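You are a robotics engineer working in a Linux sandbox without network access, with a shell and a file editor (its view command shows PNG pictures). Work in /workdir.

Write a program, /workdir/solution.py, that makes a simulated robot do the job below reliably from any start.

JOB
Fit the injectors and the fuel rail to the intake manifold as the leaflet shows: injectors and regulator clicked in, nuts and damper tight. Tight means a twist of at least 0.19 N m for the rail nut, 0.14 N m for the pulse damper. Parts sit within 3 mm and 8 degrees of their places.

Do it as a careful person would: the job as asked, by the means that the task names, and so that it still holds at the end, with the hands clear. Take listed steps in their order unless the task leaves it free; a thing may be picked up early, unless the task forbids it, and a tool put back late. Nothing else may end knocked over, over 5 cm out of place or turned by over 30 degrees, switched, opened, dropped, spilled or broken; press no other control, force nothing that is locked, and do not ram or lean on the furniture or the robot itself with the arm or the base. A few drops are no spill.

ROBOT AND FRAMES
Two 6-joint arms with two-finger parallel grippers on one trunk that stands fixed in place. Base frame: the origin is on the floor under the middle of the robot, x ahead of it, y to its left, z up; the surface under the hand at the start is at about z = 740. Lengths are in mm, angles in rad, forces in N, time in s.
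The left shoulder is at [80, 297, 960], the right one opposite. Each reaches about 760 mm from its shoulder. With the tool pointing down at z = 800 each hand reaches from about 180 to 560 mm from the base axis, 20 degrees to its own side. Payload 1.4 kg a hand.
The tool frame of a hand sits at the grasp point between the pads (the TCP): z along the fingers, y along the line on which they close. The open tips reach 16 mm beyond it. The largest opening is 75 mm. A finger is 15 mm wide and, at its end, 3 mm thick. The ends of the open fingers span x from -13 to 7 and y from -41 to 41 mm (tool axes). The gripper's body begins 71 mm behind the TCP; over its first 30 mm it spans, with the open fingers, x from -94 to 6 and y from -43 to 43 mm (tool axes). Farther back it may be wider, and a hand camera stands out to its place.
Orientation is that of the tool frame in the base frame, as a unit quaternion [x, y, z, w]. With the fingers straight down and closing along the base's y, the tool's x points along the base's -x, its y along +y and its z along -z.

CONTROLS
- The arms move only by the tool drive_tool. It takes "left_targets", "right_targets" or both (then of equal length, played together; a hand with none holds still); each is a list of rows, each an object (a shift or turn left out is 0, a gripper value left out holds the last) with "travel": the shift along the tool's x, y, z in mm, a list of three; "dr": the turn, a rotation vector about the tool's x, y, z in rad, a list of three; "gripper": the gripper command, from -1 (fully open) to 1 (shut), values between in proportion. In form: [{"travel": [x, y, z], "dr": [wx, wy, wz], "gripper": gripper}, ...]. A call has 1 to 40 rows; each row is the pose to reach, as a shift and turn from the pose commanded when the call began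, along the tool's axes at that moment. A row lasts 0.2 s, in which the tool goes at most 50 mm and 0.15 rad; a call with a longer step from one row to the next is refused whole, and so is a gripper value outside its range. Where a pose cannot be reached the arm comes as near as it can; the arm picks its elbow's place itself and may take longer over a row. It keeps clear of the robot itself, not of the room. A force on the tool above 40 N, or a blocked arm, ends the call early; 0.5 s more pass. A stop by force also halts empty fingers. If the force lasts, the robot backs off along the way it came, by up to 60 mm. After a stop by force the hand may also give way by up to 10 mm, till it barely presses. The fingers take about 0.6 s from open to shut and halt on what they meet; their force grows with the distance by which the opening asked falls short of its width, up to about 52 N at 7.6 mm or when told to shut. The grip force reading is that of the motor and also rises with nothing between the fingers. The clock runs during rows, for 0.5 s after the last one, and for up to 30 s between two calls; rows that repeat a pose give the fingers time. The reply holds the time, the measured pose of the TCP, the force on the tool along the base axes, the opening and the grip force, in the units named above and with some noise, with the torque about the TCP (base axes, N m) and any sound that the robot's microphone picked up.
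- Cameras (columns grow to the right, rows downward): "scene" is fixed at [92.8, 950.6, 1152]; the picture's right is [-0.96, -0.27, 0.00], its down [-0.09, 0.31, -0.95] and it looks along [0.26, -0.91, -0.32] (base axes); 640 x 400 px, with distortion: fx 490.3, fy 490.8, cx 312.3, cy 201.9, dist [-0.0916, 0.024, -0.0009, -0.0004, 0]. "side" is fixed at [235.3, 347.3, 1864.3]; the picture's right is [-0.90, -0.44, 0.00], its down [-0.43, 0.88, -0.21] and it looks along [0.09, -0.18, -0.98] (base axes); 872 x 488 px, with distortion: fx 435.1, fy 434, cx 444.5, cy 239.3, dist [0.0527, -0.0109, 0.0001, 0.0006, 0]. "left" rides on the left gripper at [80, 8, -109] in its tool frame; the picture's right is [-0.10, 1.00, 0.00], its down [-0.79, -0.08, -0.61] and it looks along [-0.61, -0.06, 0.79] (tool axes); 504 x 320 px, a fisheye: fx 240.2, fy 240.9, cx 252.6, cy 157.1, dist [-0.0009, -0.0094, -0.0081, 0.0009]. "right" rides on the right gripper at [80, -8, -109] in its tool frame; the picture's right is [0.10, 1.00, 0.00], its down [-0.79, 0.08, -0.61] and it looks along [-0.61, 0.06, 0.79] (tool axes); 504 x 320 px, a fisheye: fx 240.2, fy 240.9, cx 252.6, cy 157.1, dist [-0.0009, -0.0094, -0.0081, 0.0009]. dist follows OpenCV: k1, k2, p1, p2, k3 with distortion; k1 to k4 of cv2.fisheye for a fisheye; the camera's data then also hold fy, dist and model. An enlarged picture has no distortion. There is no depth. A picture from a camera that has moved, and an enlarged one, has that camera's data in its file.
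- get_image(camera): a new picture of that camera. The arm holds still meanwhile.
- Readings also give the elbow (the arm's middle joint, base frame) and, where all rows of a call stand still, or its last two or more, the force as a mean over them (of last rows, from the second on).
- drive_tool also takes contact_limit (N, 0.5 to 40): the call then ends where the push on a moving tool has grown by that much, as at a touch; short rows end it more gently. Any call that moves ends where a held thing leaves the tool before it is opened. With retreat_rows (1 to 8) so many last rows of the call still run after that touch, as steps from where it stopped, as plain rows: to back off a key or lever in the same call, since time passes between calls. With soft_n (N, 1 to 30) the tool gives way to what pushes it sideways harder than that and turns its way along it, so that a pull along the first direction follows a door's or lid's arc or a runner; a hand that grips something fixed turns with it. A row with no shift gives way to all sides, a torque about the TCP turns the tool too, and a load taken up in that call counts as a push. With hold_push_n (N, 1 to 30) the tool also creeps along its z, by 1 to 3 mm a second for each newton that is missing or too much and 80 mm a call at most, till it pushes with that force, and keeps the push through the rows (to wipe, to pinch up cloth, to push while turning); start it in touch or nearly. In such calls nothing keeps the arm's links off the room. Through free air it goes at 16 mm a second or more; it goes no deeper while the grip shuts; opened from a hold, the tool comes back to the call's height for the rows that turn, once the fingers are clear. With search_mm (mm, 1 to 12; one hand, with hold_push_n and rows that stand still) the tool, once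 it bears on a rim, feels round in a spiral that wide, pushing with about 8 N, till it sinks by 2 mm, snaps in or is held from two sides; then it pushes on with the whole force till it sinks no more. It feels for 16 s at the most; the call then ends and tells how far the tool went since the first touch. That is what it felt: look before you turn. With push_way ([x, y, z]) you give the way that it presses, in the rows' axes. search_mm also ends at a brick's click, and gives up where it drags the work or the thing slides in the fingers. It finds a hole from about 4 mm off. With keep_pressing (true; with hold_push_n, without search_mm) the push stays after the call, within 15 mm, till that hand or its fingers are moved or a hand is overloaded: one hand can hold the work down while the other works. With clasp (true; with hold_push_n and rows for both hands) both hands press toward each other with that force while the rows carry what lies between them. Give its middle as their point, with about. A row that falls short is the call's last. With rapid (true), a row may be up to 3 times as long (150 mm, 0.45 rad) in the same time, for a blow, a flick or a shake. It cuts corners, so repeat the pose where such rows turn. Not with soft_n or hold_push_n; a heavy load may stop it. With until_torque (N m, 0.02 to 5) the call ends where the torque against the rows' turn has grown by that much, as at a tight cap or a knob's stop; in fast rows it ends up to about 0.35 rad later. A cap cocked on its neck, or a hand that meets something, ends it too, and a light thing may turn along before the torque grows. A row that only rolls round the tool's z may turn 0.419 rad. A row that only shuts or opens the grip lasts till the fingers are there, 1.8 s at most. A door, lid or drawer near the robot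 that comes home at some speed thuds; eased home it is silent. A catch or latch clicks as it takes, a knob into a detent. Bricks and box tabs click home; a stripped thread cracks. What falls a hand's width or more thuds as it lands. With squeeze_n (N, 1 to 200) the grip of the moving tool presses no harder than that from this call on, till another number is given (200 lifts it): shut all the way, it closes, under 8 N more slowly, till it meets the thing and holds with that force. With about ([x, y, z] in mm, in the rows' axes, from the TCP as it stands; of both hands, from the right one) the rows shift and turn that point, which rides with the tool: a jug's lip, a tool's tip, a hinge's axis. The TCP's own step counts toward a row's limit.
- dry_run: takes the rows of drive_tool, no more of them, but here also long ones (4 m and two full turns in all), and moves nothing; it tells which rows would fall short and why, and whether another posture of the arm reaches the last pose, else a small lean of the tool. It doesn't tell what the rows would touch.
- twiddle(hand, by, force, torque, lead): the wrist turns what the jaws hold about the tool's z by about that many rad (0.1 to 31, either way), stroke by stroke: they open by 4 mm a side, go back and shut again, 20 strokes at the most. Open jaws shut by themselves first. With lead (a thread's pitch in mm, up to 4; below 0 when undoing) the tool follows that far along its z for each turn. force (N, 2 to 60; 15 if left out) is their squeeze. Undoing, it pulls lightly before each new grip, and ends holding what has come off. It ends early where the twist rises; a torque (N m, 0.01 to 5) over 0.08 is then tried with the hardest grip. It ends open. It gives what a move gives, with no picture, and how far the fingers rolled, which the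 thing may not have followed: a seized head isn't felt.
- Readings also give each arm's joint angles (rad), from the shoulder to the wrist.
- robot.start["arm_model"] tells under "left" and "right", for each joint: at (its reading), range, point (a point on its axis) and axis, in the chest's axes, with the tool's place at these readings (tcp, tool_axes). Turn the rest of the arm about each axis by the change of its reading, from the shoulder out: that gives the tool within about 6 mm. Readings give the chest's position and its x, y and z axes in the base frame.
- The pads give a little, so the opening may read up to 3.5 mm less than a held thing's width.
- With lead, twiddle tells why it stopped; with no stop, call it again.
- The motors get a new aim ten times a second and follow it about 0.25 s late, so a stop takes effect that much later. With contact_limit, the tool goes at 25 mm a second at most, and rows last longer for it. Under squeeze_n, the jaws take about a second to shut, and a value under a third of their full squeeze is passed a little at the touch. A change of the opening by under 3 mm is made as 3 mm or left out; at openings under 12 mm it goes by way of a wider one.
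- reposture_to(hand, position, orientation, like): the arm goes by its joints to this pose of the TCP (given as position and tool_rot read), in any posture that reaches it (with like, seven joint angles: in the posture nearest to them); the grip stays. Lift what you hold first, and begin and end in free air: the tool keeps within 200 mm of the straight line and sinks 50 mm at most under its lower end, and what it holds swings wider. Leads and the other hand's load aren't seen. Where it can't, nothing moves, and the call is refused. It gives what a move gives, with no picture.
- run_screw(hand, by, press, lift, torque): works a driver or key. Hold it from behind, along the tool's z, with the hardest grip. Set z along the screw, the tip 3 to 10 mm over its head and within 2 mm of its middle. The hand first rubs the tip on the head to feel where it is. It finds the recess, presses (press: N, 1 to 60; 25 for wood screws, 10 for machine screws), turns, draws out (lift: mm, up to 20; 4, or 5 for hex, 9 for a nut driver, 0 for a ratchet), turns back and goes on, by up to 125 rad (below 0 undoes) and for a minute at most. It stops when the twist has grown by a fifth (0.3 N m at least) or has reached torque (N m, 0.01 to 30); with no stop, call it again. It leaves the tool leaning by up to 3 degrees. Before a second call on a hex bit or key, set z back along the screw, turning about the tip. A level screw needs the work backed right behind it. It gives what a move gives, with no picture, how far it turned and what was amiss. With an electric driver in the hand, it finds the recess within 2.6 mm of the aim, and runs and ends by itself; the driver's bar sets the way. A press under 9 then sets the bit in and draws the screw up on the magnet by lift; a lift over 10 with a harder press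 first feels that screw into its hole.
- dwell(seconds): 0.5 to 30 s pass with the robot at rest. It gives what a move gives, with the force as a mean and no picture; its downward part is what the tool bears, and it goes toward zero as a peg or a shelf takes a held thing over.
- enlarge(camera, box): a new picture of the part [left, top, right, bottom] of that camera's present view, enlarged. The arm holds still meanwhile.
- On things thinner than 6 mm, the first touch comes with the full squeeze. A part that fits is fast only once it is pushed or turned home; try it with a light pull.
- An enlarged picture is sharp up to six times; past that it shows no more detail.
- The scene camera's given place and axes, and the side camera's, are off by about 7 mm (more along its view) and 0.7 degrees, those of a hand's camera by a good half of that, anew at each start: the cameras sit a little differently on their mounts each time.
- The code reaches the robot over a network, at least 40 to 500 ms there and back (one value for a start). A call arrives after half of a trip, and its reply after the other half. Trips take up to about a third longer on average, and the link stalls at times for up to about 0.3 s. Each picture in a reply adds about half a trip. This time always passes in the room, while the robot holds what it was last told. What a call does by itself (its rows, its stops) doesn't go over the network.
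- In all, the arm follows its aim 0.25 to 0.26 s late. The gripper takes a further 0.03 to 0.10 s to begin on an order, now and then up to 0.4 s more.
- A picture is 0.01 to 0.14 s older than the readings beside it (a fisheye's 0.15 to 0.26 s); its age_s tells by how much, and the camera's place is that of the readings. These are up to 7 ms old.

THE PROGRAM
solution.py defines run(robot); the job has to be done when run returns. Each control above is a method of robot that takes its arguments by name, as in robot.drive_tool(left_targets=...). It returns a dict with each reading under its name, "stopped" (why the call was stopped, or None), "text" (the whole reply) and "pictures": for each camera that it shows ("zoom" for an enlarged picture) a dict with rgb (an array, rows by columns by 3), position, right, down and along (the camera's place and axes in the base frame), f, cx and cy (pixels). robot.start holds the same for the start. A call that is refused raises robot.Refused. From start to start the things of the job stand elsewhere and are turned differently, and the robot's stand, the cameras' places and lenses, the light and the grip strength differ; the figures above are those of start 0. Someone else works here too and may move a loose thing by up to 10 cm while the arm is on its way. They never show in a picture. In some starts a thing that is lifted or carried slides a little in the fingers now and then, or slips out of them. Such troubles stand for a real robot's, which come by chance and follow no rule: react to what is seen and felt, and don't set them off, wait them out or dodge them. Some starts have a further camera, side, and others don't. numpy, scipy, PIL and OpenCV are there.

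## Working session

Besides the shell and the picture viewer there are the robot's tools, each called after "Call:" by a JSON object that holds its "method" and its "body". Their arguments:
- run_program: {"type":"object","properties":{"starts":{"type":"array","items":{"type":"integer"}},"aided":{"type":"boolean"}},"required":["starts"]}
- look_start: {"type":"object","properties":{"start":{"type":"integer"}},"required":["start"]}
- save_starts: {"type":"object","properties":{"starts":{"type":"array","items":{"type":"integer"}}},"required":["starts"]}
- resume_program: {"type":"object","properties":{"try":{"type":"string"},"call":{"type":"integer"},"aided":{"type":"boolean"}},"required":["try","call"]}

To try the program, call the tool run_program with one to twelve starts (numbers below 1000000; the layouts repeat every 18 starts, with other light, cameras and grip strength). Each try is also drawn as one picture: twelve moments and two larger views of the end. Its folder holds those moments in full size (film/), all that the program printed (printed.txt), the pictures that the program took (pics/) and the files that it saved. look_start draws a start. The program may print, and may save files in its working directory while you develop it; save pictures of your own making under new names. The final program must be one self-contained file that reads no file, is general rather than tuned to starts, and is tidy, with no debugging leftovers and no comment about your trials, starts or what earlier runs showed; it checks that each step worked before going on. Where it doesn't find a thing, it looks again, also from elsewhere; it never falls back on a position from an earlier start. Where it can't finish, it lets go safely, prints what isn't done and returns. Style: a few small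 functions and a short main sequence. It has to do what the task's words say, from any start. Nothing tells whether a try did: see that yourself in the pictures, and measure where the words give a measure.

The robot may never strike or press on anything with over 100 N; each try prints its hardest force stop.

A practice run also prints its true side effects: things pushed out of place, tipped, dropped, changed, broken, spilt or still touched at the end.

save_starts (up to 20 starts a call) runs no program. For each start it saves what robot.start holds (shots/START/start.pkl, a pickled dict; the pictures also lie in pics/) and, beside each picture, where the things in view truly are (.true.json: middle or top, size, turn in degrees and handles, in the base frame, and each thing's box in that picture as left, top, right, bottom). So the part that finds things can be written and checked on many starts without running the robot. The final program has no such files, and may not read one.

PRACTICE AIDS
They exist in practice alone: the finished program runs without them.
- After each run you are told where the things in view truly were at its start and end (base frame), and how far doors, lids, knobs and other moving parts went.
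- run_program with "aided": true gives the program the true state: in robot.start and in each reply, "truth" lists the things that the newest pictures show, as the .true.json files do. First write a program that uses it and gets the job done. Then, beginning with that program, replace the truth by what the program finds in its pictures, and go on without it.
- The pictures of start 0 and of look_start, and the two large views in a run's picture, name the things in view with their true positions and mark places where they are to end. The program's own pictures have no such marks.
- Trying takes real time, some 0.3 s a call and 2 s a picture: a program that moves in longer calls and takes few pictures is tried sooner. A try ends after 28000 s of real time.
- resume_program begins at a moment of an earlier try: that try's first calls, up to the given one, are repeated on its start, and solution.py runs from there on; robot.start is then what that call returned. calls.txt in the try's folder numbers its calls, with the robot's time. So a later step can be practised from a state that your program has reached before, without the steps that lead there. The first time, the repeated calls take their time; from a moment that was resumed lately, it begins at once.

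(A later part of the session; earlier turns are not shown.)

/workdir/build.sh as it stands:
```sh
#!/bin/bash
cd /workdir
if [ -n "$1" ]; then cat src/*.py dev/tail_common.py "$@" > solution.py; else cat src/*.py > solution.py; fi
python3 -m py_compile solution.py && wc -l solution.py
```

```bash
cd /workdir && cp keep/v2.py solution.py; awk '/SURVEY/{f=1} f' runs/076_start238/log.txt | sed -E 's/ +/ /g' | cut -c1-180 | grep -v swing | head -90
```

```text
[ 85 114] SURVEY ['manifold', 'seal', 'seal', 'seal', 'seal', 'injector', 'injector', 'injector', 'injector', 'spacer', 'spacer', 'rail', 'nut', 'nut', 'regulator', 'seal board', '
[ 85 114] LOOK_FOR damper [ 383.11 -161.56 785. ]
[ 98 130] inspect damper [ 400. -157. 755.] 0.29 [-57.7 -92.7 13.1] z[-0.72 -0.69 -0.05] x[ 0.03 0.03 -1. ]
[ 102 133] UPTURNED
[ 102 133] inspect damper [ 400. -155. 752.] 0.61 [ -66. -100.5 2.9] z[-0.02 -0. 1. ] x[-0.98 -0.2 -0.02]
[ 102 134] TURN_OVER damper
[ 104 135] grip left damper h-0 t1.46 [ -66. -100.5 2.9] z[-0.02 -0. 1. ] x[-0.98 -0.2 -0.02]
[ 109 138] look left damper 0.67 moved [-0.9 3.6 -0.8] [-67.1 -97.1 2. ] z[-0. 0.02 1. ] x[-0.98 -0.19 0. ]
[ 112 139] look left damper 0.73 moved [-0.3 -0. -0.3] [-67.6 -97.2 1.7] z[0.01 0.02 1. ] x[-0.98 -0.19 0.01]
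[ 114 140] gripped l F [0. 0. 1.3] gap 30.2 [-67. -97.3 16.5]
[ 117 141] hold left 0.66 [-1. 0.8 -1.5 -0.8 0.6 0.8] gap 30.2
[ 117 142] TROUBLE the damper was on its head <turn_over <fit_next <body
[ 122 146] PUT_AWAY left
[ 125 154] push3 l F [-1.7 -0.6 4. ] gap 30.0 load [-145.8 166. 21.3] z[ 0.52 0.85 -0.13] x[ 0.71 -0.51 -0.48]
[ 129 156] laid [-145.7 166.2 21.8] z[ 0.52 0.85 -0.13] x[ 0.71 -0.51 -0.48]
[ 130 157] true [326.0, 119.0, 755.0] -3.0 62
[ 130 157] recovered None
[ 130 157] LOOK_FOR damper [330.12 127.31 759.77]
[ 137 161] inspect damper [330. 127. 752.] 0.62 [-155.1 158. 8.6] z[0.28 0.84 0.47] x[ 0.15 0.45 -0.88]
[ 137 162] grip left damper h20 t0.60 [-155.1 158. 9.3] z[0.28 0.84 0.47] x[ 0.15 0.45 -0.88]
[ 142 165] look left damper 0.63 moved [ 0.3 -0.9 -0.7] [-154.8 157.1 8.6] z[0.28 0.83 0.47] x[ 0.15 0.45 -0.88]
[ 148 167] look left damper 0.62 moved [-1. -1.7 0.4] [-155.9 155.4 9.1] z[0.29 0.84 0.47] x[ 0.15 0.44 -0.88]
[ 152 168] gripped l F [ 0.6 0.3 -1.1] gap 30.5 [-150.3 171.9 18.7]
[ 155 170] hold left 0.62 [ 0.9 -0.1 0.8 0.6 1.4 -0. ] gap 30.5
[ 164 178] measure 0.60 1.2s l[-0.2 0.6 0.9] r[ 3.3 -2.4 -1.7] hold[ 2.1 -0.8 -1. -0. 0. -0. ] [ 1.6 159.4 159.2] z[ 0.01 -0.01 1. ] x[ 0.97 0.26 -0.01]
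[ 172 184] measure 0.61 1.3s l[ 0.7 0.2 -0.3] r[ 0.6 -0.2 0.7] hold[ 0.2 -0.1 -0.1 0. -0.3 -0.1] [ 1.9 159.2 152.9] z[-0.01 -0. 1. ] x[0.97 0.26 0.01]
[ 181 189] measure 0.61 1.2s l[-0.7 -0.6 0. ] r[ 0.3 0.5 -0.3] hold[-0.1 0.1 0.1 0.1 0. 0.1] [ 0.8 158. 153.1] z[-0. -0. 1.] x[0.97 0.26 0. ]
[ 192 196] measure 0.59 1.2s l[ 0.1 -0.2 -0.2] r[-0.5 -0.6 0.3] hold[ 0. -0. 0. 0. -0.1 -0. ] [ 2.3 157.7 154.2] z[-0.01 0. 1. ] x[0.97 0.26 0.01]
[ 200 201] measure 0.59 1.2s l[ 0. -0.3 0.2] r[ 0.2 0.7 -0.3] hold[-0. 0.2 0. 0.2 -0. -0. ] [ 1.1 158.4 152.7] z[-0. -0. 1.] x[0.97 0.26 0. ]
[ 208 207] measure 0.59 1.2s l[ 0.4 1. -0.2] r[ 0.2 -0.1 0.1] hold[-0.1 -0.1 0. -0.2 0.1 -0.1] [ 1.8 160.3 152.3] z[-0. -0. 1.] x[0.96 0.26 0. ]
[ 210 212] push4 l F [-3.5 1.4 3.6] gap 30.4 load [ 2.5 162.3 143.1] z[-0.01 -0. 1. ] x[0.96 0.26 0.01]
[ 212 217] push-3 l F [-1.4 -1.3 -2.2] gap 30.2 load [ 1.8 160.2 144.5] z[-0. 0. 1.] x[ 0.71 -0.71 0. ]
[ 212 217] thread True true [476.0, 110.0, 900.0] -105.0 0
[ 216 221] strokes left 0.79 ('t0.15', array([-5.24, -8.38]))
[ 216 221] strokes right -0.25 ('t0.75', array([-4.97, -6.02]))
[ 222 224] measure 0.73 0.4s l[0.5 0.8 0. ] [ 0.8 159.9 145.2] z[ 0. -0. 1.] x[ 0.68 -0.73 -0. ]
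[ 245 263] measure 0.73 0.5s l[-0.7 -1.6 -0.4] [ 0.8 160. 142.7] z[-0.01 -0. 1. ] x[-0.5 -0.87 -0.01]
[ 253 282] !! drive_tool stopped in row 23 (left hand): the torque grew by the amount asked; the commanded pose is now the measured one {} ['stopped in row 23 (left hand): the torq
[ 267 297] tighten 0.46 0.33 0.70 0.46 30.0 true [476.0, 110.0, 896.0] -44.0 0
[ 276 304] measure 0.60 1.5s l[ 0.3 -1.5 -0.9] r[-4.9 -2.5 0.8] [ 0.6 161.4 141.2] z[-0.01 0. 1. ] x[ 0.33 -0.95 0.01]
[ 276 304] seated True true [476.0, 110.0, 896.0] -44.0 0
[ 276 304] FITTED damper 2814s cpu 84s mem 354M
[ 276 304] LEFT []
```

```bash
cd /workdir && ./build.sh && python3 /tmp/unused.py; cp solution.py keep/v3.py; wc -l solution.py; awk '{ if (length($0)>125) print FILENAME": "FNR": "length($0) }' solution.py; python3 -c "import ast;ast.parse(open('solution.py').read())"; diff keep/v2.py solution.py | head -250
```

```text
2472 solution.py
outline unused arg eye
outline unused arg eye
2472 solution.py
361c361,368
<     stations=[(20, 31.4)], twins=spun(24), rests=[np.eye(4), lying(15.7)])
---
>     stations=[(20, 31.4)], twins=spun(24), rests=[np.eye(4), lying(15.7), lying(8.4, 0.49)])
> # A part that has fallen on its head is gripped with a leaning hand, so that it can be laid on its side.
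> UPTURNED = {
>     NUT: Kind("nut", hexagon(0, 8.8, 13, "gold"), Tube(8.8, 10, 8.5, colour="gold"), Tube(4, 10, 4.15, edges="1"),
>               stations=[(0, 17)], spine=pose(Z * 11, turn(-Y * 0.95)), twins=spun(6)),
>     DAMPER: Kind("damper", Tube(0, 5, 7.7, edges=""), Tube(5, 18.3, 15.7, colour="grey", edges="1s"),
>                  Tube(18.3, 20, 15.7, 14.3, edges="1"), hexagon(20, 30, 19, "grey"), Tube(22, 30, 5, edges="1"),
>                  stations=[(0, 31.4)], spine=pose(Z * 14, turn(-Y * 0.95)), twins=spun(6))}
1113c1120
<            "white": (-180, 180, 0, 0.15, 0.05, 9)}
---
>            "white": (-180, 180, 0, 0.15, 0.05, 9), "grey": (-180, 180, 0, 0.35, -9, 9)}
1331a1339,1341
>     def either_way(self, kind):
>         return self.all(kind) + self.all(UPTURNED.get(kind))
> 
1447c1457
<         if len(bench.all(kind)) < count:
---
>         if len(bench.either_way(kind)) < count:
1486a1497,1505
> def take_in(bench, kind, place):
>     """Inspects a place, and takes note of a further thing of the kind that is there, if only on its head."""
>     quality, at = inspect(bench, kind, place)
>     if quality > SEEN and credible(bench, Thing(kind, at), quality):
>         bench.things.append(grounded(bench, kind, at))
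>     elif quality > 0.17 and kind in UPTURNED:
>         take_in(bench, UPTURNED[kind], Thing(kind, at).middle)
> 
> 
1494,1498c1513,1515
<         if all(thing.shape.distance(apply(inverse(thing.at), [place]))[0] > 6 for thing in bench.all(kind)):
<             quality, at = inspect(bench, kind, place)
<             if quality > SEEN and credible(bench, Thing(kind, at), quality):
<                 bench.things.append(grounded(bench, kind, at))
<         if len(bench.all(kind)) >= PARTS[kind]:
---
>         if all(thing.shape.distance(apply(inverse(thing.at), [place]))[0] > 6 for thing in bench.either_way(kind)):
>             take_in(bench, kind, place)
>         if len(bench.either_way(kind)) >= PARTS[kind]:
1557c1574
<     """The best quality and pose of a thing of the kind at a place. What can lean is seen from two sides."""
---
>     """The best quality and pose of a thing of the kind at a place. What leans or is upturned is seen from two sides."""
1565c1582
<         if best[0] < 0.25 or best[0] > SEEN and (kind not in LEANING or len(views) > 1):
---
>         if best[0] < 0.25 or best[0] > SEEN and (kind not in (*LEANING, *UPTURNED.values()) or len(views) > 1):
2381c2398
<         bench.last_seen[lost.kind] = lost.middle
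---
>         bench.last_seen[lost.kind.name] = lost.middle
2387c2404
<         look_for(bench, RAIL, bench.last_seen.pop(RAIL, None))
---
>         look_for(bench, RAIL, bench.last_seen.pop(RAIL.name, None))
2393a2411,2418
> def turn_over(bench, kind):
>     """Takes up a part of the kind that stands on its head, if there is one, to be laid on its side."""
>     for thing in bench.all(UPTURNED.get(kind)):
>         take_easiest(bench, Plan(bench, thing, thing.at[None], LIFT), [thing])
>         thing.kind, thing.shape, thing.hold = kind, kind.shape, thing.hold @ pose(Z * kind.shape.high[2], DOWN)
>         raise Lost(thing, "was on its head")
> 
> 
2402,2404c2427,2431
<         missing = step.kind in bench.last_seen or all(thing.fitted for thing in bench.all(step.kind))
<         if missing and not any(arm.load for arm in bench.arms):
<             look_for(bench, step.kind, bench.last_seen.pop(step.kind, None))
---
>         missing = step.kind.name in bench.last_seen or all(thing.fitted for thing in bench.either_way(step.kind))
>         if not any(arm.load for arm in bench.arms):
>             if missing:
>                 look_for(bench, step.kind, bench.last_seen.pop(step.kind.name, None))
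>             turn_over(bench, step.kind)
```

Call:
{"method": "run_program", "body": {"starts": [241,242,243,244,245,246,247,248,249,250]}}

```text
start 241: the program ran to its end; ended at 3194 s after 1738 calls; force stops 0; side effects: none; picture: runs/077_start241/film.png
truly, at the start (base frame, mm): injector seal middle [390.0, 398.0, 772.0], turned -90.0 degrees; injector seal middle [414.0, 366.0, 772.0], turned -90.0 degrees; injector seal middle [390.0, 334.0, 772.0], turned -90.0 degrees; injector seal middle [414.0, 302.0, 772.0], turned -90.0 degrees; rail spacer middle [368.0, -203.0, 783.0], turned -93.0 degrees; rail spacer middle [365.0, -253.0, 783.0], turned -93.0 degrees; fuel rail middle [388.0, 76.0, 777.0], turned -99.0 degrees; fuel injector middle [644.0, 369.0, 749.0], turned 126.0 degrees; fuel injector middle [636.0, 483.0, 749.0], turned -46.0 degrees; fuel injector middle [675.0, 302.0, 749.0], turned -8.0 degrees; fuel injector middle [303.0, 406.0, 749.0], turned 105.0 degrees; rail nut middle [428.0, -206.0, 771.0], turned -93.0 degrees; rail nut middle [425.0, -256.0, 771.0], turned -93.0 degrees; pressure regulator middle [444.0, -377.0, 758.0], turned -4.0 degrees; pulse damper middle [392.0, -297.0, 781.0], turned -93.0 degrees; yellow nut driver middle [508.0, -298.0, 808.0], turned -93.0 degrees
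truly, at the end (base frame, mm): injector seal middle [475.0, 6.0, 789.0], turned 49.0 degrees; injector seal middle [475.0, -82.0, 789.0], turned -71.0 degrees; injector seal middle [475.0, 182.0, 789.0], turned 50.0 degrees; injector seal middle [475.0, 94.0, 789.0], turned -132.0 degrees; rail spacer middle [501.0, -39.0, 855.0], turned -28.0 degrees; rail spacer middle [502.0, 138.0, 855.0], turned -46.0 degrees; fuel rail middle [490.0, 49.0, 867.0], turned -90.0 degrees; fuel injector middle [466.0, -82.0, 816.0], turned -89.0 degrees; fuel injector middle [466.0, 94.0, 816.0], turned -90.0 degrees; fuel injector middle [466.0, 6.0, 816.0], turned -90.0 degrees; fuel injector middle [466.0, 182.0, 816.0], turned -90.0 degrees; rail nut middle [501.0, -38.0, 883.0], turned -53.0 degrees; rail nut middle [501.0, 138.0, 883.0], turned -38.0 degrees; pressure regulator middle [475.0, -117.0, 902.0], turned -90.0 degrees; pulse damper middle [476.0, 210.0, 896.0], turned 10.0 degrees; yellow nut driver middle [508.0, -298.0, 808.0], turned -93.0 degrees
Trouble: the rail is not where it was.
All parts are fitted.

start 242: the program ran to its end; ended at 2513 s after 1838 calls; force stops 0; side effects: none; picture: runs/077_start242/film.png
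truly, at the start (base frame, mm): injector seal middle [390.0, 248.0, 772.0], turned -90.0 degrees; injector seal middle [414.0, 216.0, 772.0], turned -90.0 degrees; injector seal middle [390.0, 184.0, 772.0], turned -90.0 degrees; injector seal middle [414.0, 152.0, 772.0], turned -90.0 degrees; rail spacer middle [465.0, -417.0, 783.0], turned -73.0 degrees; rail spacer middle [480.0, -465.0, 783.0], turned -73.0 degrees; fuel rail middle [306.0, -110.0, 763.0], turned -84.0 degrees; fuel injector middle [415.0, 59.0, 752.0], turned 176.0 degrees; fuel injector middle [693.0, 268.0, 749.0], turned -109.0 degrees; fuel injector middle [598.0, 222.0, 749.0], turned 175.0 degrees; fuel injector middle [686.0, 112.0, 749.0], turned -37.0 degrees; rail nut middle [523.0, -400.0, 771.0], turned -73.0 degrees; rail nut middle [537.0, -447.0, 771.0], turned -73.0 degrees; pressure regulator middle [304.0, -432.0, 758.0], turned -79.0 degrees; pulse damper middle [521.0, -497.0, 781.0], turned -73.0 degrees; rail rest middle [342.0, -193.0, 754.0], turned -84.0 degrees
truly, at the end (base frame, mm): injector seal middle [475.0, -56.0, 789.0], turned -133.0 degrees; injector seal middle [475.0, -144.0, 789.0], turned -165.0 degrees; injector seal middle [475.0, 32.0, 789.0], turned -76.0 degrees; injector seal middle [475.0, -231.0, 789.0], turned -92.0 degrees; rail spacer middle [502.0, -188.0, 855.0], turned -27.0 degrees; rail spacer middle [502.0, -12.0, 855.0], turned -38.0 degrees; fuel rail middle [490.0, -100.0, 867.0], turned -90.0 degrees; fuel injector middle [466.0, 32.0, 816.0], turned -90.0 degrees; fuel injector middle [466.0, -56.0, 816.0], turned -91.0 degrees; fuel injector middle [466.0, -144.0, 816.0], turned -90.0 degrees; fuel injector middle [466.0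, -232.0, 816.0], turned -89.0 degrees; rail nut middle [501.0, -188.0, 883.0], turned -66.0 degrees; rail nut middle [501.0, -12.0, 883.0], turned -54.0 degrees; pressure regulator middle [475.0, -267.0, 902.0], turned -88.0 degrees; pulse damper middle [476.0, 60.0, 896.0], turned 17.0 degrees; number three inlet cap middle [433.0, 460.0, 762.0], turned -90.0 degrees
All parts are fitted.

start 243: the program ran to its end; ended at 2351 s after 1661 calls; force stops 0; side effects: none; picture: runs/077_start243/film.png
truly, at the start (base frame, mm): injector seal middle [503.0, 348.0, 772.0], turned -101.0 degrees; injector seal middle [520.0, 312.0, 772.0], turned -101.0 degrees; injector seal middle [491.0, 286.0, 772.0], turned -101.0 degrees; injector seal middle [508.0, 249.0, 772.0], turned -101.0 degrees; rail spacer middle [402.0, -336.0, 783.0], turned -109.0 degrees; rail spacer middle [386.0, -383.0, 783.0], turned -109.0 degrees; fuel rail middle [356.0, -8.0, 763.0], turned 81.0 degrees; fuel injector middle [383.0, 202.0, 749.0], turned -158.0 degrees; fuel injector middle [511.0, -37.0, 777.0], turned -89.0 degrees; fuel injector middle [576.0, 137.0, 755.0], turned 48.0 degrees; fuel injector middle [392.0, 345.0, 749.0], turned -158.0 degrees; rail nut middle [459.0, -356.0, 771.0], turned -109.0 degrees; rail nut middle [442.0, -403.0, 771.0], turned -109.0 degrees; pressure regulator middle [639.0, -348.0, 758.0], turned -7.0 degrees; pulse damper middle [400.0, -434.0, 781.0], turned -109.0 degrees; rail rest middle [334.0, 31.0, 754.0], turned -97.0 degrees
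truly, at the end (base frame, mm): injector seal middle [476.0, -182.0, 789.0], turned -111.0 degrees; injector seal middle [475.0, -94.0, 789.0], turned -146.0 degrees; injector seal middle [475.0, 82.0, 789.0], turned -115.0 degrees; injector seal middle [475.0, -6.0, 789.0], turned 18.0 degrees; rail spacer middle [502.0, -138.0, 855.0], turned -139.0 degrees; rail spacer middle [502.0, 39.0, 855.0], turned -1.0 degrees; fuel rail middle [490.0, -50.0, 867.0], turned -90.0 degrees; fuel injector middle [466.0, -6.0, 816.0], turned -90.0 degrees; fuel injector middle [466.0, 82.0, 816.0], turned -90.0 degrees; fuel injector middle [466.0, -94.0, 816.0], turned -88.0 degrees; fuel injector middle [466.0, -182.0, 816.0], turned -89.0 degrees; rail nut middle [501.0, 38.0, 883.0], turned -98.0 degrees; rail nut middle [501.0, -138.0, 883.0], turned -6.0 degrees; pressure regulator middle [476.0, -217.0, 902.0], turned -88.0 degrees; pulse damper middle [476.0, 110.0, 896.0], turned -60.0 degrees; yellow nut driver middle [511.0, -465.0, 808.0], turned -109.0 degrees
Trouble: the injector is not where it was.
All parts are fitted.

start 244: the program ran to its end; ended at 3494 s after 2202 calls; force stops 0; side effects: none; picture: runs/077_start244/film.png
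truly, at the start (base frame, mm): injector seal middle [513.0, 275.0, 772.0], turned -86.0 degrees; injector seal middle [539.0, 245.0, 772.0], turned -86.0 degrees; injector seal middle [517.0, 211.0, 772.0], turned -86.0 degrees; injector seal middle [544.0, 181.0, 772.0], turned -86.0 degrees; rail spacer middle [440.0, -435.0, 783.0], turned -61.0 degrees; rail spacer middle [464.0, -478.0, 783.0], turned -61.0 degrees; fuel rail middle [436.0, -100.0, 777.0], turned -83.0 degrees; fuel injector middle [698.0, 321.0, 749.0], turned 76.0 degrees; fuel injector middle [399.0, 218.0, 749.0], turned 37.0 degrees; fuel injector middle [403.0, 359.0, 749.0], turned 46.0 degrees; fuel injector middle [710.0, 119.0, 749.0], turned 63.0 degrees; rail nut middle [492.0, -406.0, 771.0], turned -61.0 degrees; rail nut middle [516.0, -450.0, 771.0], turned -61.0 degrees; pressure regulator middle [693.0, -213.0, 758.0], turned 75.0 degrees; pulse damper middle [511.0, -502.0, 781.0], turned -61.0 degrees; number three inlet cap middle [483.0, 460.0, 762.0], turned -90.0 degrees
truly, at the end (base frame, mm): injector seal middle [526.0, -232.0, 789.0], turned -126.0 degrees; injector seal middle [525.0, -144.0, 789.0], turned -121.0 degrees; injector seal middle [525.0, 32.0, 789.0], turned -99.0 degrees; injector seal middle [525.0, -56.0, 789.0], turned -87.0 degrees; rail spacer middle [552.0, -188.0, 855.0], turned -18.0 degrees; rail spacer middle [552.0, -12.0, 855.0], turned -29.0 degrees; fuel rail middle [540.0, -100.0, 867.0], turned -90.0 degrees; fuel injector middle [516.0, -56.0, 816.0], turned -89.0 degrees; fuel injector middle [516.0, -232.0, 816.0], turned -89.0 degrees; fuel injector middle [516.0, -144.0, 816.0], turned -89.0 degrees; fuel injector middle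 [516.0, 32.0, 816.0], turned -92.0 degrees; rail nut middle [551.0, -188.0, 883.0], turned -7.0 degrees; rail nut middle [551.0, -12.0, 883.0], turned -52.0 degrees; pressure regulator middle [525.0, -267.0, 902.0], turned -91.0 degrees; pulse damper middle [526.0, 60.0, 896.0], turned 26.0 degrees; number three inlet cap middle [483.0, 460.0, 762.0], turned -90.0 degrees
Trouble: the left arm was stopped on its way.
Trouble: the seal cannot be brought to its place as it lies.
Trouble: the seal does not go into its seat.
Trouble: the regulator has been shifted.
Trouble: the regulator has been shifted.
All parts are fitted.

start 245: the program ran to its end; ended at 2969 s after 1884 calls; force stops 0; side effects: none; picture: runs/077_start245/film.png
truly, at the start (base frame, mm): injector seal middle [407.0, 454.0, 772.0], turned -80.0 degrees; injector seal middle [436.0, 426.0, 772.0], turned -80.0 degrees; injector seal middle [417.0, 391.0, 772.0], turned -80.0 degrees; injector seal middle [446.0, 363.0, 772.0], turned -80.0 degrees; rail spacer middle [435.0, -149.0, 783.0], turned -100.0 degrees; rail spacer middle [426.0, -199.0, 783.0], turned -100.0 degrees; fuel rail middle [315.0, 68.0, 777.0], turned -81.0 degrees; fuel injector middle [279.0, 322.0, 749.0], turned 11.0 degrees; fuel injector middle [295.0, 507.0, 749.0], turned 14.0 degrees; fuel injector middle [415.0, 551.0, 749.0], turned 88.0 degrees; fuel injector middle [659.0, 480.0, 749.0], turned 111.0 degrees; rail nut middle [494.0, -159.0, 771.0], turned -100.0 degrees; rail nut middle [485.0, -209.0, 771.0], turned -100.0 degrees; pressure regulator middle [642.0, -197.0, 758.0], turned 19.0 degrees; pulse damper middle [449.0, -246.0, 781.0], turned -100.0 degrees; yellow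 nut driver middle [563.0, -259.0, 808.0], turned -100.0 degrees
truly, at the end (base frame, mm): injector seal middle [425.0, 144.0, 789.0], turned -132.0 degrees; injector seal middle [425.0, 56.0, 789.0], turned 59.0 degrees; injector seal middle [425.0, -32.0, 789.0], turned -164.0 degrees; injector seal middle [425.0, 232.0, 789.0], turned 70.0 degrees; rail spacer middle [451.0, 12.0, 855.0], turned -107.0 degrees; rail spacer middle [452.0, 188.0, 855.0], turned -53.0 degrees; fuel rail middle [440.0, 100.0, 867.0], turned -90.0 degrees; fuel injector middle [416.0, 56.0, 816.0], turned -90.0 degrees; fuel injector middle [416.0, 144.0, 816.0], turned -90.0 degrees; fuel injector middle [416.0, -32.0, 816.0], turned -89.0 degrees; fuel injector middle [416.0, 232.0, 816.0], turned -90.0 degrees; rail nut middle [451.0, 12.0, 883.0], turned -92.0 degrees; rail nut middle [451.0, 188.0, 883.0], turned -174.0 degrees; pressure regulator middle [425.0, -67.0, 902.0], turned -88.0 degrees; pulse damper middle [426.0, 260.0, 896.0], turned 170.0 degrees; yellow nut driver middle [563.0, -259.0, 808.0], turned -99.0 degrees
Trouble: the right arm falls short.
Trouble: the injector is not where it was.
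Trouble: the regulator has been shifted.
Trouble: the damper does not sit in its place.
Trouble: the damper does not sit in its place.
All parts are fitted.

start 246: the program ran to its end; ended at 2951 s after 2139 calls; force stops 0; side effects: none; picture: runs/077_start246/film.png
truly, at the start (base frame, mm): injector seal middle [413.0, 492.0, 772.0], turned -98.0 degrees; injector seal middle [432.0, 457.0, 772.0], turned -98.0 degrees; injector seal middle [404.0, 428.0, 772.0], turned -98.0 degrees; injector seal middle [423.0, 393.0, 772.0], turned -98.0 degrees; rail spacer middle [419.0, -180.0, 783.0], turned -88.0 degrees; rail spacer middle [421.0, -230.0, 783.0], turned -88.0 degrees; fuel rail middle [359.0, 100.0, 777.0], turned -91.0 degrees; fuel injector middle [296.0, 469.0, 749.0], turned -139.0 degrees; fuel injector middle [431.0, 131.0, 753.0], turned 176.0 degrees; fuel injector middle [307.0, 357.0, 749.0], turned 139.0 degrees; fuel injector middle [300.0, 283.0, 749.0], turned 18.0 degrees; rail nut middle [479.0, -178.0, 771.0], turned -88.0 degrees; rail nut middle [481.0, -228.0, 771.0], turned -88.0 degrees; pressure regulator middle [367.0, -76.0, 760.0], turned -161.0 degrees; pulse damper middle [452.0, -272.0, 781.0], turned -88.0 degrees; fittings board middle [495.0, -222.0, 753.0], turned -88.0 degrees
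truly, at the end (base frame, mm): injector seal middle [475.0, 56.0, 789.0], turned -139.0 degrees; injector seal middle [475.0, 144.0, 789.0], turned 26.0 degrees; injector seal middle [475.0, 232.0, 789.0], turned 56.0 degrees; injector seal middle [475.0, -32.0, 789.0], turned -108.0 degrees; rail spacer middle [502.0, 12.0, 855.0], turned -56.0 degrees; rail spacer middle [502.0, 188.0, 855.0], turned -55.0 degrees; fuel rail middle [489.0, 100.0, 867.0], turned -90.0 degrees; fuel injector middle [466.0, 56.0, 816.0], turned -90.0 degrees; fuel injector middle [466.0, -32.0, 816.0], turned -90.0 degrees; fuel injector middle [466.0, 232.0, 816.0], turned -90.0 degrees; fuel injector middle [466.0, 144.0, 816.0], turned -92.0 degrees; rail nut middle [501.0, 12.0, 883.0], turned -51.0 degrees; rail nut middle [501.0, 188.0, 883.0], turned 22.0 degrees; pressure regulator middle [474.0, -67.0, 902.0], turned -91.0 degrees; pulse damper middle [475.0, 260.0, 896.0], turned 32.0 degrees; fittings board middle [495.0, -222.0, 753.0], turned -88.0 degrees
Trouble: the seal is not where it was.
Trouble: the rail is not where it was.
All parts are fitted.

start 247: the program ran to its end; ended at 12045 s after 7655 calls; force stops 0; side effects: fr damper was dropped, not set down; fr regulator was dropped, not set down; picture: runs/077_start247/film.png
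truly, at the start (base frame, mm): injector seal middle [440.0, 298.0, 772.0], turned -90.0 degrees; injector seal middle [464.0, 266.0, 772.0], turned -90.0 degrees; injector seal middle [440.0, 234.0, 772.0], turned -90.0 degrees; injector seal middle [464.0, 202.0, 772.0], turned -90.0 degrees; rail spacer middle [442.0, -377.0, 783.0], turned -73.0 degrees; rail spacer middle [457.0, -424.0, 783.0], turned -73.0 degrees; fuel rail middle [387.0, -70.0, 777.0], turned -96.0 degrees; fuel injector middle [354.0, 262.0, 749.0], turned -76.0 degrees; fuel injector middle [725.0, 234.0, 749.0], turned -91.0 degrees; fuel injector middle [475.0, 15.0, 753.0], turned -160.0 degrees; fuel injector middle [642.0, 163.0, 751.0], turned 67.0 degrees; rail nut middle [499.0, -359.0, 771.0], turned -73.0 degrees; rail nut middle [514.0, -406.0, 771.0], turned -73.0 degrees; pressure regulator middle [579.0, -276.0, 758.0], turned 92.0 degrees; pulse damper middle [498.0, -456.0, 781.0], turned -73.0 degrees; rail rest middle [373.0, -69.0, 754.0], turned -96.0 degrees
truly, at the end (base frame, mm): injector seal middle [525.0, -181.0, 789.0], turned -143.0 degrees; injector seal middle [525.0, -6.0, 789.0], turned 30.0 degrees; injector seal middle [525.0, -94.0, 789.0], turned -96.0 degrees; injector seal middle [525.0, 82.0, 789.0], turned 85.0 degrees; rail spacer middle [552.0, -138.0, 855.0], turned -33.0 degrees; rail spacer middle [552.0, 38.0, 855.0], turned -51.0 degrees; fuel rail middle [540.0, -50.0, 867.0], turned -90.0 degrees; fuel injector middle [516.0, -94.0, 816.0], turned -90.0 degrees; fuel injector middle [516.0, 82.0, 816.0], turned -90.0 degrees; fuel injector middle [516.0, -182.0, 816.0], turned -90.0 degrees; fuel injector middle [516.0, -6.0, 816.0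], turned -89.0 degrees; rail nut middle [551.0, -138.0, 883.0], turned -66.0 degrees; rail nut middle [551.0, 38.0, 883.0], turned -49.0 degrees; pressure regulator middle [448.0, -241.0, 755.0], turned -93.0 degrees; pulse damper middle [514.0, -444.0, 781.0], turned -25.0 degrees; number three inlet cap middle [483.0, 510.0, 762.0], turned -90.0 degrees
Trouble: the seal cannot reach its place as it is held.
Trouble: the left arm was stopped on its way.
Trouble: the right arm was stopped on its way.
Trouble: the regulator has been shifted.
Trouble: the right arm was stopped on its way.
Trouble: the damper is out of reach.
Trouble: no further damper is to be found.
Trouble: no further damper is to be found.
Trouble: the regulator cannot reach its place as it is held.
Trouble: no further damper is to be found.
Trouble: the regulator is not where it was.
Trouble: no further damper is to be found.
Trouble: no further damper is to be found.
Trouble: the regulator is not where it was.
Trouble: no further damper is to be found.
Trouble: no further damper is to be found.
Trouble: the regulator is not where it was.
Trouble: no further damper is to be found.
Trouble: no further damper is to be found.
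Trouble: the regulator is not where it was.
Trouble: no further damper is to be found.
Trouble: the regulator is not where it was.
Trouble: no further damper is to be found.
Trouble: no further damper is to be found.
Trouble: no further damper is to be found.
Trouble: no further damper is to be found.
Trouble: no further damper is to be found.
Trouble: no further damper is to be found.
Trouble: no further damper is to be found.
Trouble: no further damper is to be found.
Trouble: no further damper is to be found.
Stopped: no further damper is to be found.
Not done: damper.

start 248: the program ran to its end; ended at 2481 s after 1850 calls; force stops 0; side effects: none; picture: runs/077_start248/film.png
truly, at the start (base frame, mm): injector seal middle [390.0, 348.0, 772.0], turned -90.0 degrees; injector seal middle [414.0, 316.0, 772.0], turned -90.0 degrees; injector seal middle [390.0, 284.0, 772.0], turned -90.0 degrees; injector seal middle [414.0, 252.0, 772.0], turned -90.0 degrees; rail spacer middle [474.0, -314.0, 783.0], turned -75.0 degrees; rail spacer middle [487.0, -363.0, 783.0], turned -75.0 degrees; fuel rail middle [386.0, -10.0, 777.0], turned -82.0 degrees; fuel injector middle [453.0, 414.0, 749.0], turned -72.0 degrees; fuel injector middle [633.0, 204.0, 753.0], turned 7.0 degrees; fuel injector middle [315.0, 321.0, 749.0], turned -97.0 degrees; fuel injector middle [592.0, 255.0, 749.0], turned 145.0 degrees; rail nut middle [532.0, -299.0, 771.0], turned -75.0 degrees; rail nut middle [545.0, -347.0, 771.0], turned -75.0 degrees; pressure regulator middle [625.0, -219.0, 763.0], turned -108.0 degrees; pulse damper middle [527.0, -396.0, 781.0], turned -75.0 degrees; fittings board middle [558.0, -339.0, 753.0], turned -75.0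 degrees
truly, at the end (base frame, mm): injector seal middle [475.0, 132.0, 789.0], turned -99.0 degrees; injector seal middle [475.0, -44.0, 789.0], turned -89.0 degrees; injector seal middle [475.0, 44.0, 789.0], turned -147.0 degrees; injector seal middle [475.0, -132.0, 789.0], turned -59.0 degrees; rail spacer middle [501.0, -88.0, 855.0], turned -54.0 degrees; rail spacer middle [502.0, 88.0, 855.0], turned -28.0 degrees; fuel rail middle [490.0, 0.0, 867.0], turned -90.0 degrees; fuel injector middle [466.0, -44.0, 816.0], turned -90.0 degrees; fuel injector middle [466.0, 44.0, 816.0], turned -90.0 degrees; fuel injector middle [466.0, -132.0, 816.0], turned -89.0 degrees; fuel injector middle [466.0, 132.0, 816.0], turned -90.0 degrees; rail nut middle [501.0, -88.0, 883.0], turned -52.0 degrees; rail nut middle [501.0, 88.0, 883.0], turned -38.0 degrees; pressure regulator middle [475.0, -167.0, 902.0], turned -91.0 degrees; pulse damper middle [476.0, 160.0, 896.0], turned 125.0 degrees; number three inlet cap middle [433.0, 560.0, 762.0], turned -90.0 degrees
Trouble: the regulator is not in the grip.
Trouble: the left arm was stopped on its way.
All parts are fitted.

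start 249: the program ran to its end; ended at 2767 s after 1715 calls; force stops 0; side effects: none; picture: runs/077_start249/film.png
truly, at the start (base frame, mm): injector seal middle [475.0, 329.0, 772.0], turned -92.0 degrees; injector seal middle [498.0, 296.0, 772.0], turned -92.0 degrees; injector seal middle [473.0, 265.0, 772.0], turned -92.0 degrees; injector seal middle [496.0, 232.0, 772.0], turned -92.0 degrees; rail spacer middle [382.0, -319.0, 783.0], turned -89.0 degrees; rail spacer middle [382.0, -369.0, 783.0], turned -89.0 degrees; fuel rail middle [316.0, -72.0, 777.0], turned 93.0 degrees; fuel injector middle [447.0, 416.0, 749.0], turned 113.0 degrees; fuel injector middle [478.0, 161.0, 749.0], turned -106.0 degrees; fuel injector middle [417.0, 12.0, 750.0], turned -158.0 degrees; fuel injector middle [357.0, 289.0, 749.0], turned -135.0 degrees; rail nut middle [442.0, -318.0, 771.0], turned -89.0 degrees; rail nut middle [442.0, -368.0, 771.0], turned -89.0 degrees; pressure regulator middle [401.0, -477.0, 758.0], turned 35.0 degrees; pulse damper middle [413.0, -412.0, 781.0], turned -89.0 degrees; rail rest middle [334.0, -85.0, 754.0], turned -99.0 degrees
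truly, at the end (base frame, mm): injector seal middle [475.0, -6.0, 789.0], turned -150.0 degrees; injector seal middle [475.0, -182.0, 789.0], turned -94.0 degrees; injector seal middle [475.0, 82.0, 789.0], turned 73.0 degrees; injector seal middle [475.0, -94.0, 789.0], turned -126.0 degrees; rail spacer middle [501.0, -138.0, 855.0], turned -30.0 degrees; rail spacer middle [501.0, 38.0, 855.0], turned -83.0 degrees; fuel rail middle [490.0, -50.0, 867.0], turned -90.0 degrees; fuel injector middle [466.0, -6.0, 816.0], turned -89.0 degrees; fuel injector middle [466.0, -94.0, 816.0], turned -89.0 degrees; fuel injector middle [466.0, -182.0, 816.0], turned -90.0 degrees; fuel injector middle [466.0, 82.0, 816.0], turned -91.0 degrees; rail nut middle [501.0, -138.0, 883.0], turned -61.0 degrees; rail nut middle [501.0, 38.0, 883.0], turned -55.0 degrees; pressure regulator middle [474.0, -217.0, 902.0], turned -89.0 degrees; pulse damper middle [476.0, 110.0, 896.0], turned -43.0 degrees; yellow nut driver middle [528.0, -404.0, 808.0], turned -89.0 degrees
Trouble: the seal is not where it was.
All parts are fitted.

start 250: the program ran to its end; ended at 2614 s after 1886 calls; force stops 0; side effects: none; picture: runs/077_start250/film.png
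truly, at the start (base frame, mm): injector seal middle [391.0, 428.0, 772.0], turned -87.0 degrees; injector seal middle [417.0, 397.0, 772.0], turned -87.0 degrees; injector seal middle [395.0, 364.0, 772.0], turned -87.0 degrees; injector seal middle [420.0, 334.0, 772.0], turned -87.0 degrees; rail spacer middle [403.0, -139.0, 783.0], turned -99.0 degrees; rail spacer middle [395.0, -188.0, 783.0], turned -99.0 degrees; fuel rail middle [393.0, 100.0, 777.0], turned -86.0 degrees; fuel injector middle [455.0, 252.0, 749.0], turned 161.0 degrees; fuel injector middle [697.0, 215.0, 750.0], turned 21.0 degrees; fuel injector middle [664.0, 382.0, 749.0], turned -83.0 degrees; fuel injector middle [648.0, 471.0, 749.0], turned 96.0 degrees; rail nut middle [462.0, -147.0, 771.0], turned -99.0 degrees; rail nut middle [455.0, -197.0, 771.0], turned -99.0 degrees; pressure regulator middle [534.0, -334.0, 758.0], turned -85.0 degrees; pulse damper middle [419.0, -235.0, 781.0], turned -99.0 degrees; yellow nut driver middle [533.0, -246.0, 808.0], turned -99.0 degrees
truly, at the end (base frame, mm): injector seal middle [525.0, 56.0, 789.0], turned 67.0 degrees; injector seal middle [525.0, 144.0, 789.0], turned -145.0 degrees; injector seal middle [525.0, 232.0, 789.0], turned 67.0 degrees; injector seal middle [525.0, -32.0, 789.0], turned -74.0 degrees; rail spacer middle [551.0, 188.0, 855.0], turned -66.0 degrees; rail spacer middle [551.0, 12.0, 855.0], turned -82.0 degrees; fuel rail middle [539.0, 99.0, 867.0], turned -90.0 degrees; fuel injector middle [516.0, -32.0, 816.0], turned -89.0 degrees; fuel injector middle [516.0, 144.0, 816.0], turned -91.0 degrees; fuel injector middle [516.0, 232.0, 816.0], turned -89.0 degrees; fuel injector middle [516.0,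 56.0, 816.0], turned -90.0 degrees; rail nut middle [551.0, 188.0, 883.0], turned -38.0 degrees; rail nut middle [551.0, 12.0, 883.0], turned -51.0 degrees; pressure regulator middle [525.0, -68.0, 902.0], turned -89.0 degrees; pulse damper middle [525.0, 259.0, 896.0], turned -9.0 degrees; yellow nut driver middle [533.0, -246.0, 808.0], turned -99.0 degrees
Trouble: the injector has been shifted.
Trouble: the left arm was stopped on its way.
All parts are fitted.
```

```bash
cd /workdir && cat runs/077_start247/printed.txt | head -50 && sed -n '/^def recover/,$p' solution.py
```

```text
Trouble: the seal cannot reach its place as it is held.
Trouble: the left arm was stopped on its way.
Trouble: the right arm was stopped on its way.
Trouble: the regulator has been shifted.
Trouble: the right arm was stopped on its way.
Trouble: the damper is out of reach.
Trouble: no further damper is to be found.
Trouble: no further damper is to be found.
Trouble: the regulator cannot reach its place as it is held.
Trouble: no further damper is to be found.
Trouble: the regulator is not where it was.
Trouble: no further damper is to be found.
Trouble: no further damper is to be found.
Trouble: the regulator is not where it was.
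Trouble: no further damper is to be found.
Trouble: no further damper is to be found.
Trouble: the regulator is not where it was.
Trouble: no further damper is to be found.
Trouble: no further damper is to be found.
Trouble: the regulator is not where it was.
Trouble: no further damper is to be found.
Trouble: the regulator is not where it was.
Trouble: no further damper is to be found.
Trouble: no further damper is to be found.
Trouble: no further damper is to be found.
Trouble: no further damper is to be found.
Trouble: no further damper is to be found.
Trouble: no further damper is to be found.
Trouble: no further damper is to be found.
Trouble: no further damper is to be found.
Trouble: no further damper is to be found.
Stopped: no further damper is to be found.
Not done: damper.
def recover(bench, trouble):
    """Frees the hands after a trouble. A thing that is lost is forgotten, but for where it was seen last."""
    lost = trouble.thing if isinstance(trouble, Lost) else None
    for arm in sorted(bench.arms, key=lambda arm: bool(arm.load)):
        arm.rest()
        if arm.load and arm.gap < 3:
            lost, arm.load.rest, arm.load.arm, arm.load = arm.load, arm.load.at, None, None
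        if norm(arm.at[:3, 3] - home(arm)[:3, 3]) > 30:
            arm.mishaps.append(arm.at)
            with contextlib.suppress(Trouble):
                lift(arm) if arm.load and arm.load.arm is arm else let_go(arm, arm.gap - SLACK * (not arm.shut))
    for arm in bench.arms * 2:
        with contextlib.suppress(Trouble):
            park(arm)
    if lost and lost.arm:
        put_away(bench, lost.arm)
    if lost in bench.things and not lost.fitted and not lost.caught:
        bench.things.remove(lost)
        bench.lost += [lost] if lost.hold is None else []
        bench.last_seen[lost.kind.name] = lost.middle


def uncover(bench):
    """Takes the rail off and lays it down, if it is over the injectors."""
    if not bench.all(RAIL):
        look_for(bench, RAIL, bench.last_seen.pop(RAIL.name, None))
    rail, seat = bench.all(RAIL)[0], shifted(bench.manifold.at, Z * RAIL_SEAT)
    if norm(rail.at[:3, 3] - seat[:3, 3]) < 45:
        rail.fitted = False
        put_away(bench, take_easiest(bench, Plan(bench, rail, seat[None], LIFT), [rail]))


def turn_over(bench, kind):
    """Takes up a part of the kind that stands on its head, if there is one, to be laid on its side."""
    for thing in bench.all(UPTURNED.get(kind)):
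        take_easiest(bench, Plan(bench, thing, thing.at[None], LIFT), [thing])
        thing.kind, thing.shape, thing.hold = kind, kind.shape, thing.hold @ pose(Z * kind.shape.high[2], DOWN)
        raise Lost(thing, "was on its head")


def fit_next(bench):
    """Fits the next part, once the hands are free for it and all such parts are known."""
    for step in steps_left(bench)[:1]:
        for arm in bench.arms:
            if arm.load and arm.load.kind is not step.kind:
                put_away(bench, arm)
        if step.kind is INJECTOR and any(spacer.fitted for spacer in bench.all(SPACER)):
            uncover(bench)
        missing = step.kind.name in bench.last_seen or all(thing.fitted for thing in bench.either_way(step.kind))
        if not any(arm.load for arm in bench.arms):
            if missing:
                look_for(bench, step.kind, bench.last_seen.pop(step.kind.name, None))
            turn_over(bench, step.kind)
        fit_part(bench, step)


def persist(bench, action):
    """Does an action, and tries it again after a trouble till there have been too many of them."""
    troubles = []
    while sum(trouble.weight for trouble in troubles) < 20:
        try:
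            if troubles:
                recover(bench, troubles[-1])
            return action(bench)
        except Trouble as trouble:
            print(f"Trouble: {trouble}.")
            troubles.append(trouble)
    raise troubles[-1]


def work(bench):
    for _ in range(30):
        persist(bench, fit_next)


def clear_hands(bench):
    for arm in bench.arms:
        with contextlib.suppress(Trouble, arm.robot.Refused):
            if arm.load:
                put_away(bench, arm)
            park(arm)


def run(robot):
    bench = Bench(robot)
    try:
        persist(bench, get_bearings)
        persist(bench, survey)
        work(bench)
    except (Trouble, robot.Refused) as trouble:
        print(f"Stopped: {trouble}.")
    clear_hands(bench)
    left = ", ".join(step.kind.name for step in steps_left(bench))
    print(f"Not done: {left}." if left else "All parts are fitted.")
```

View /workdir/runs/077_start247/film.png

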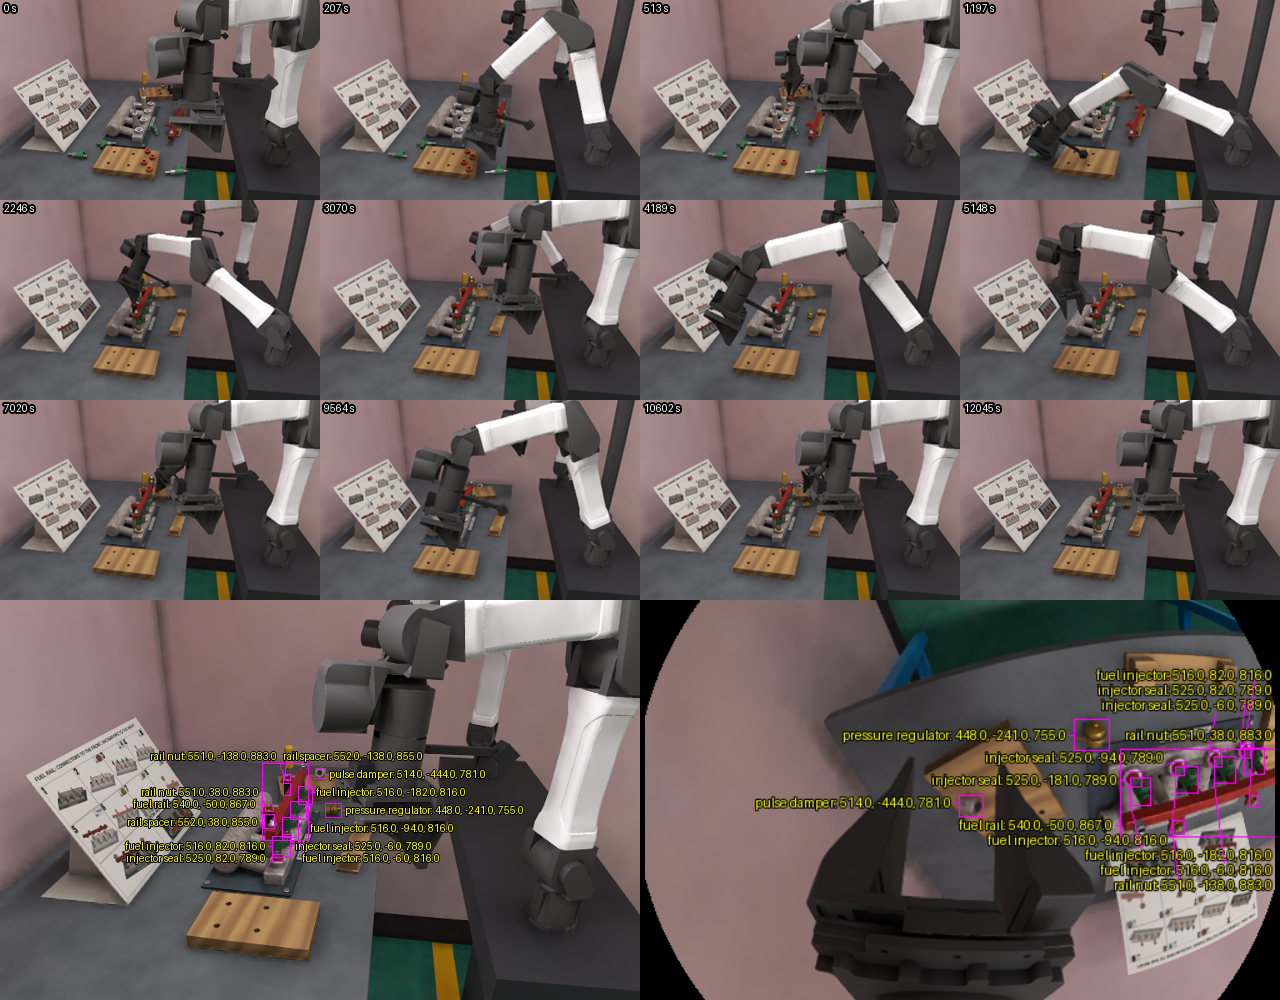

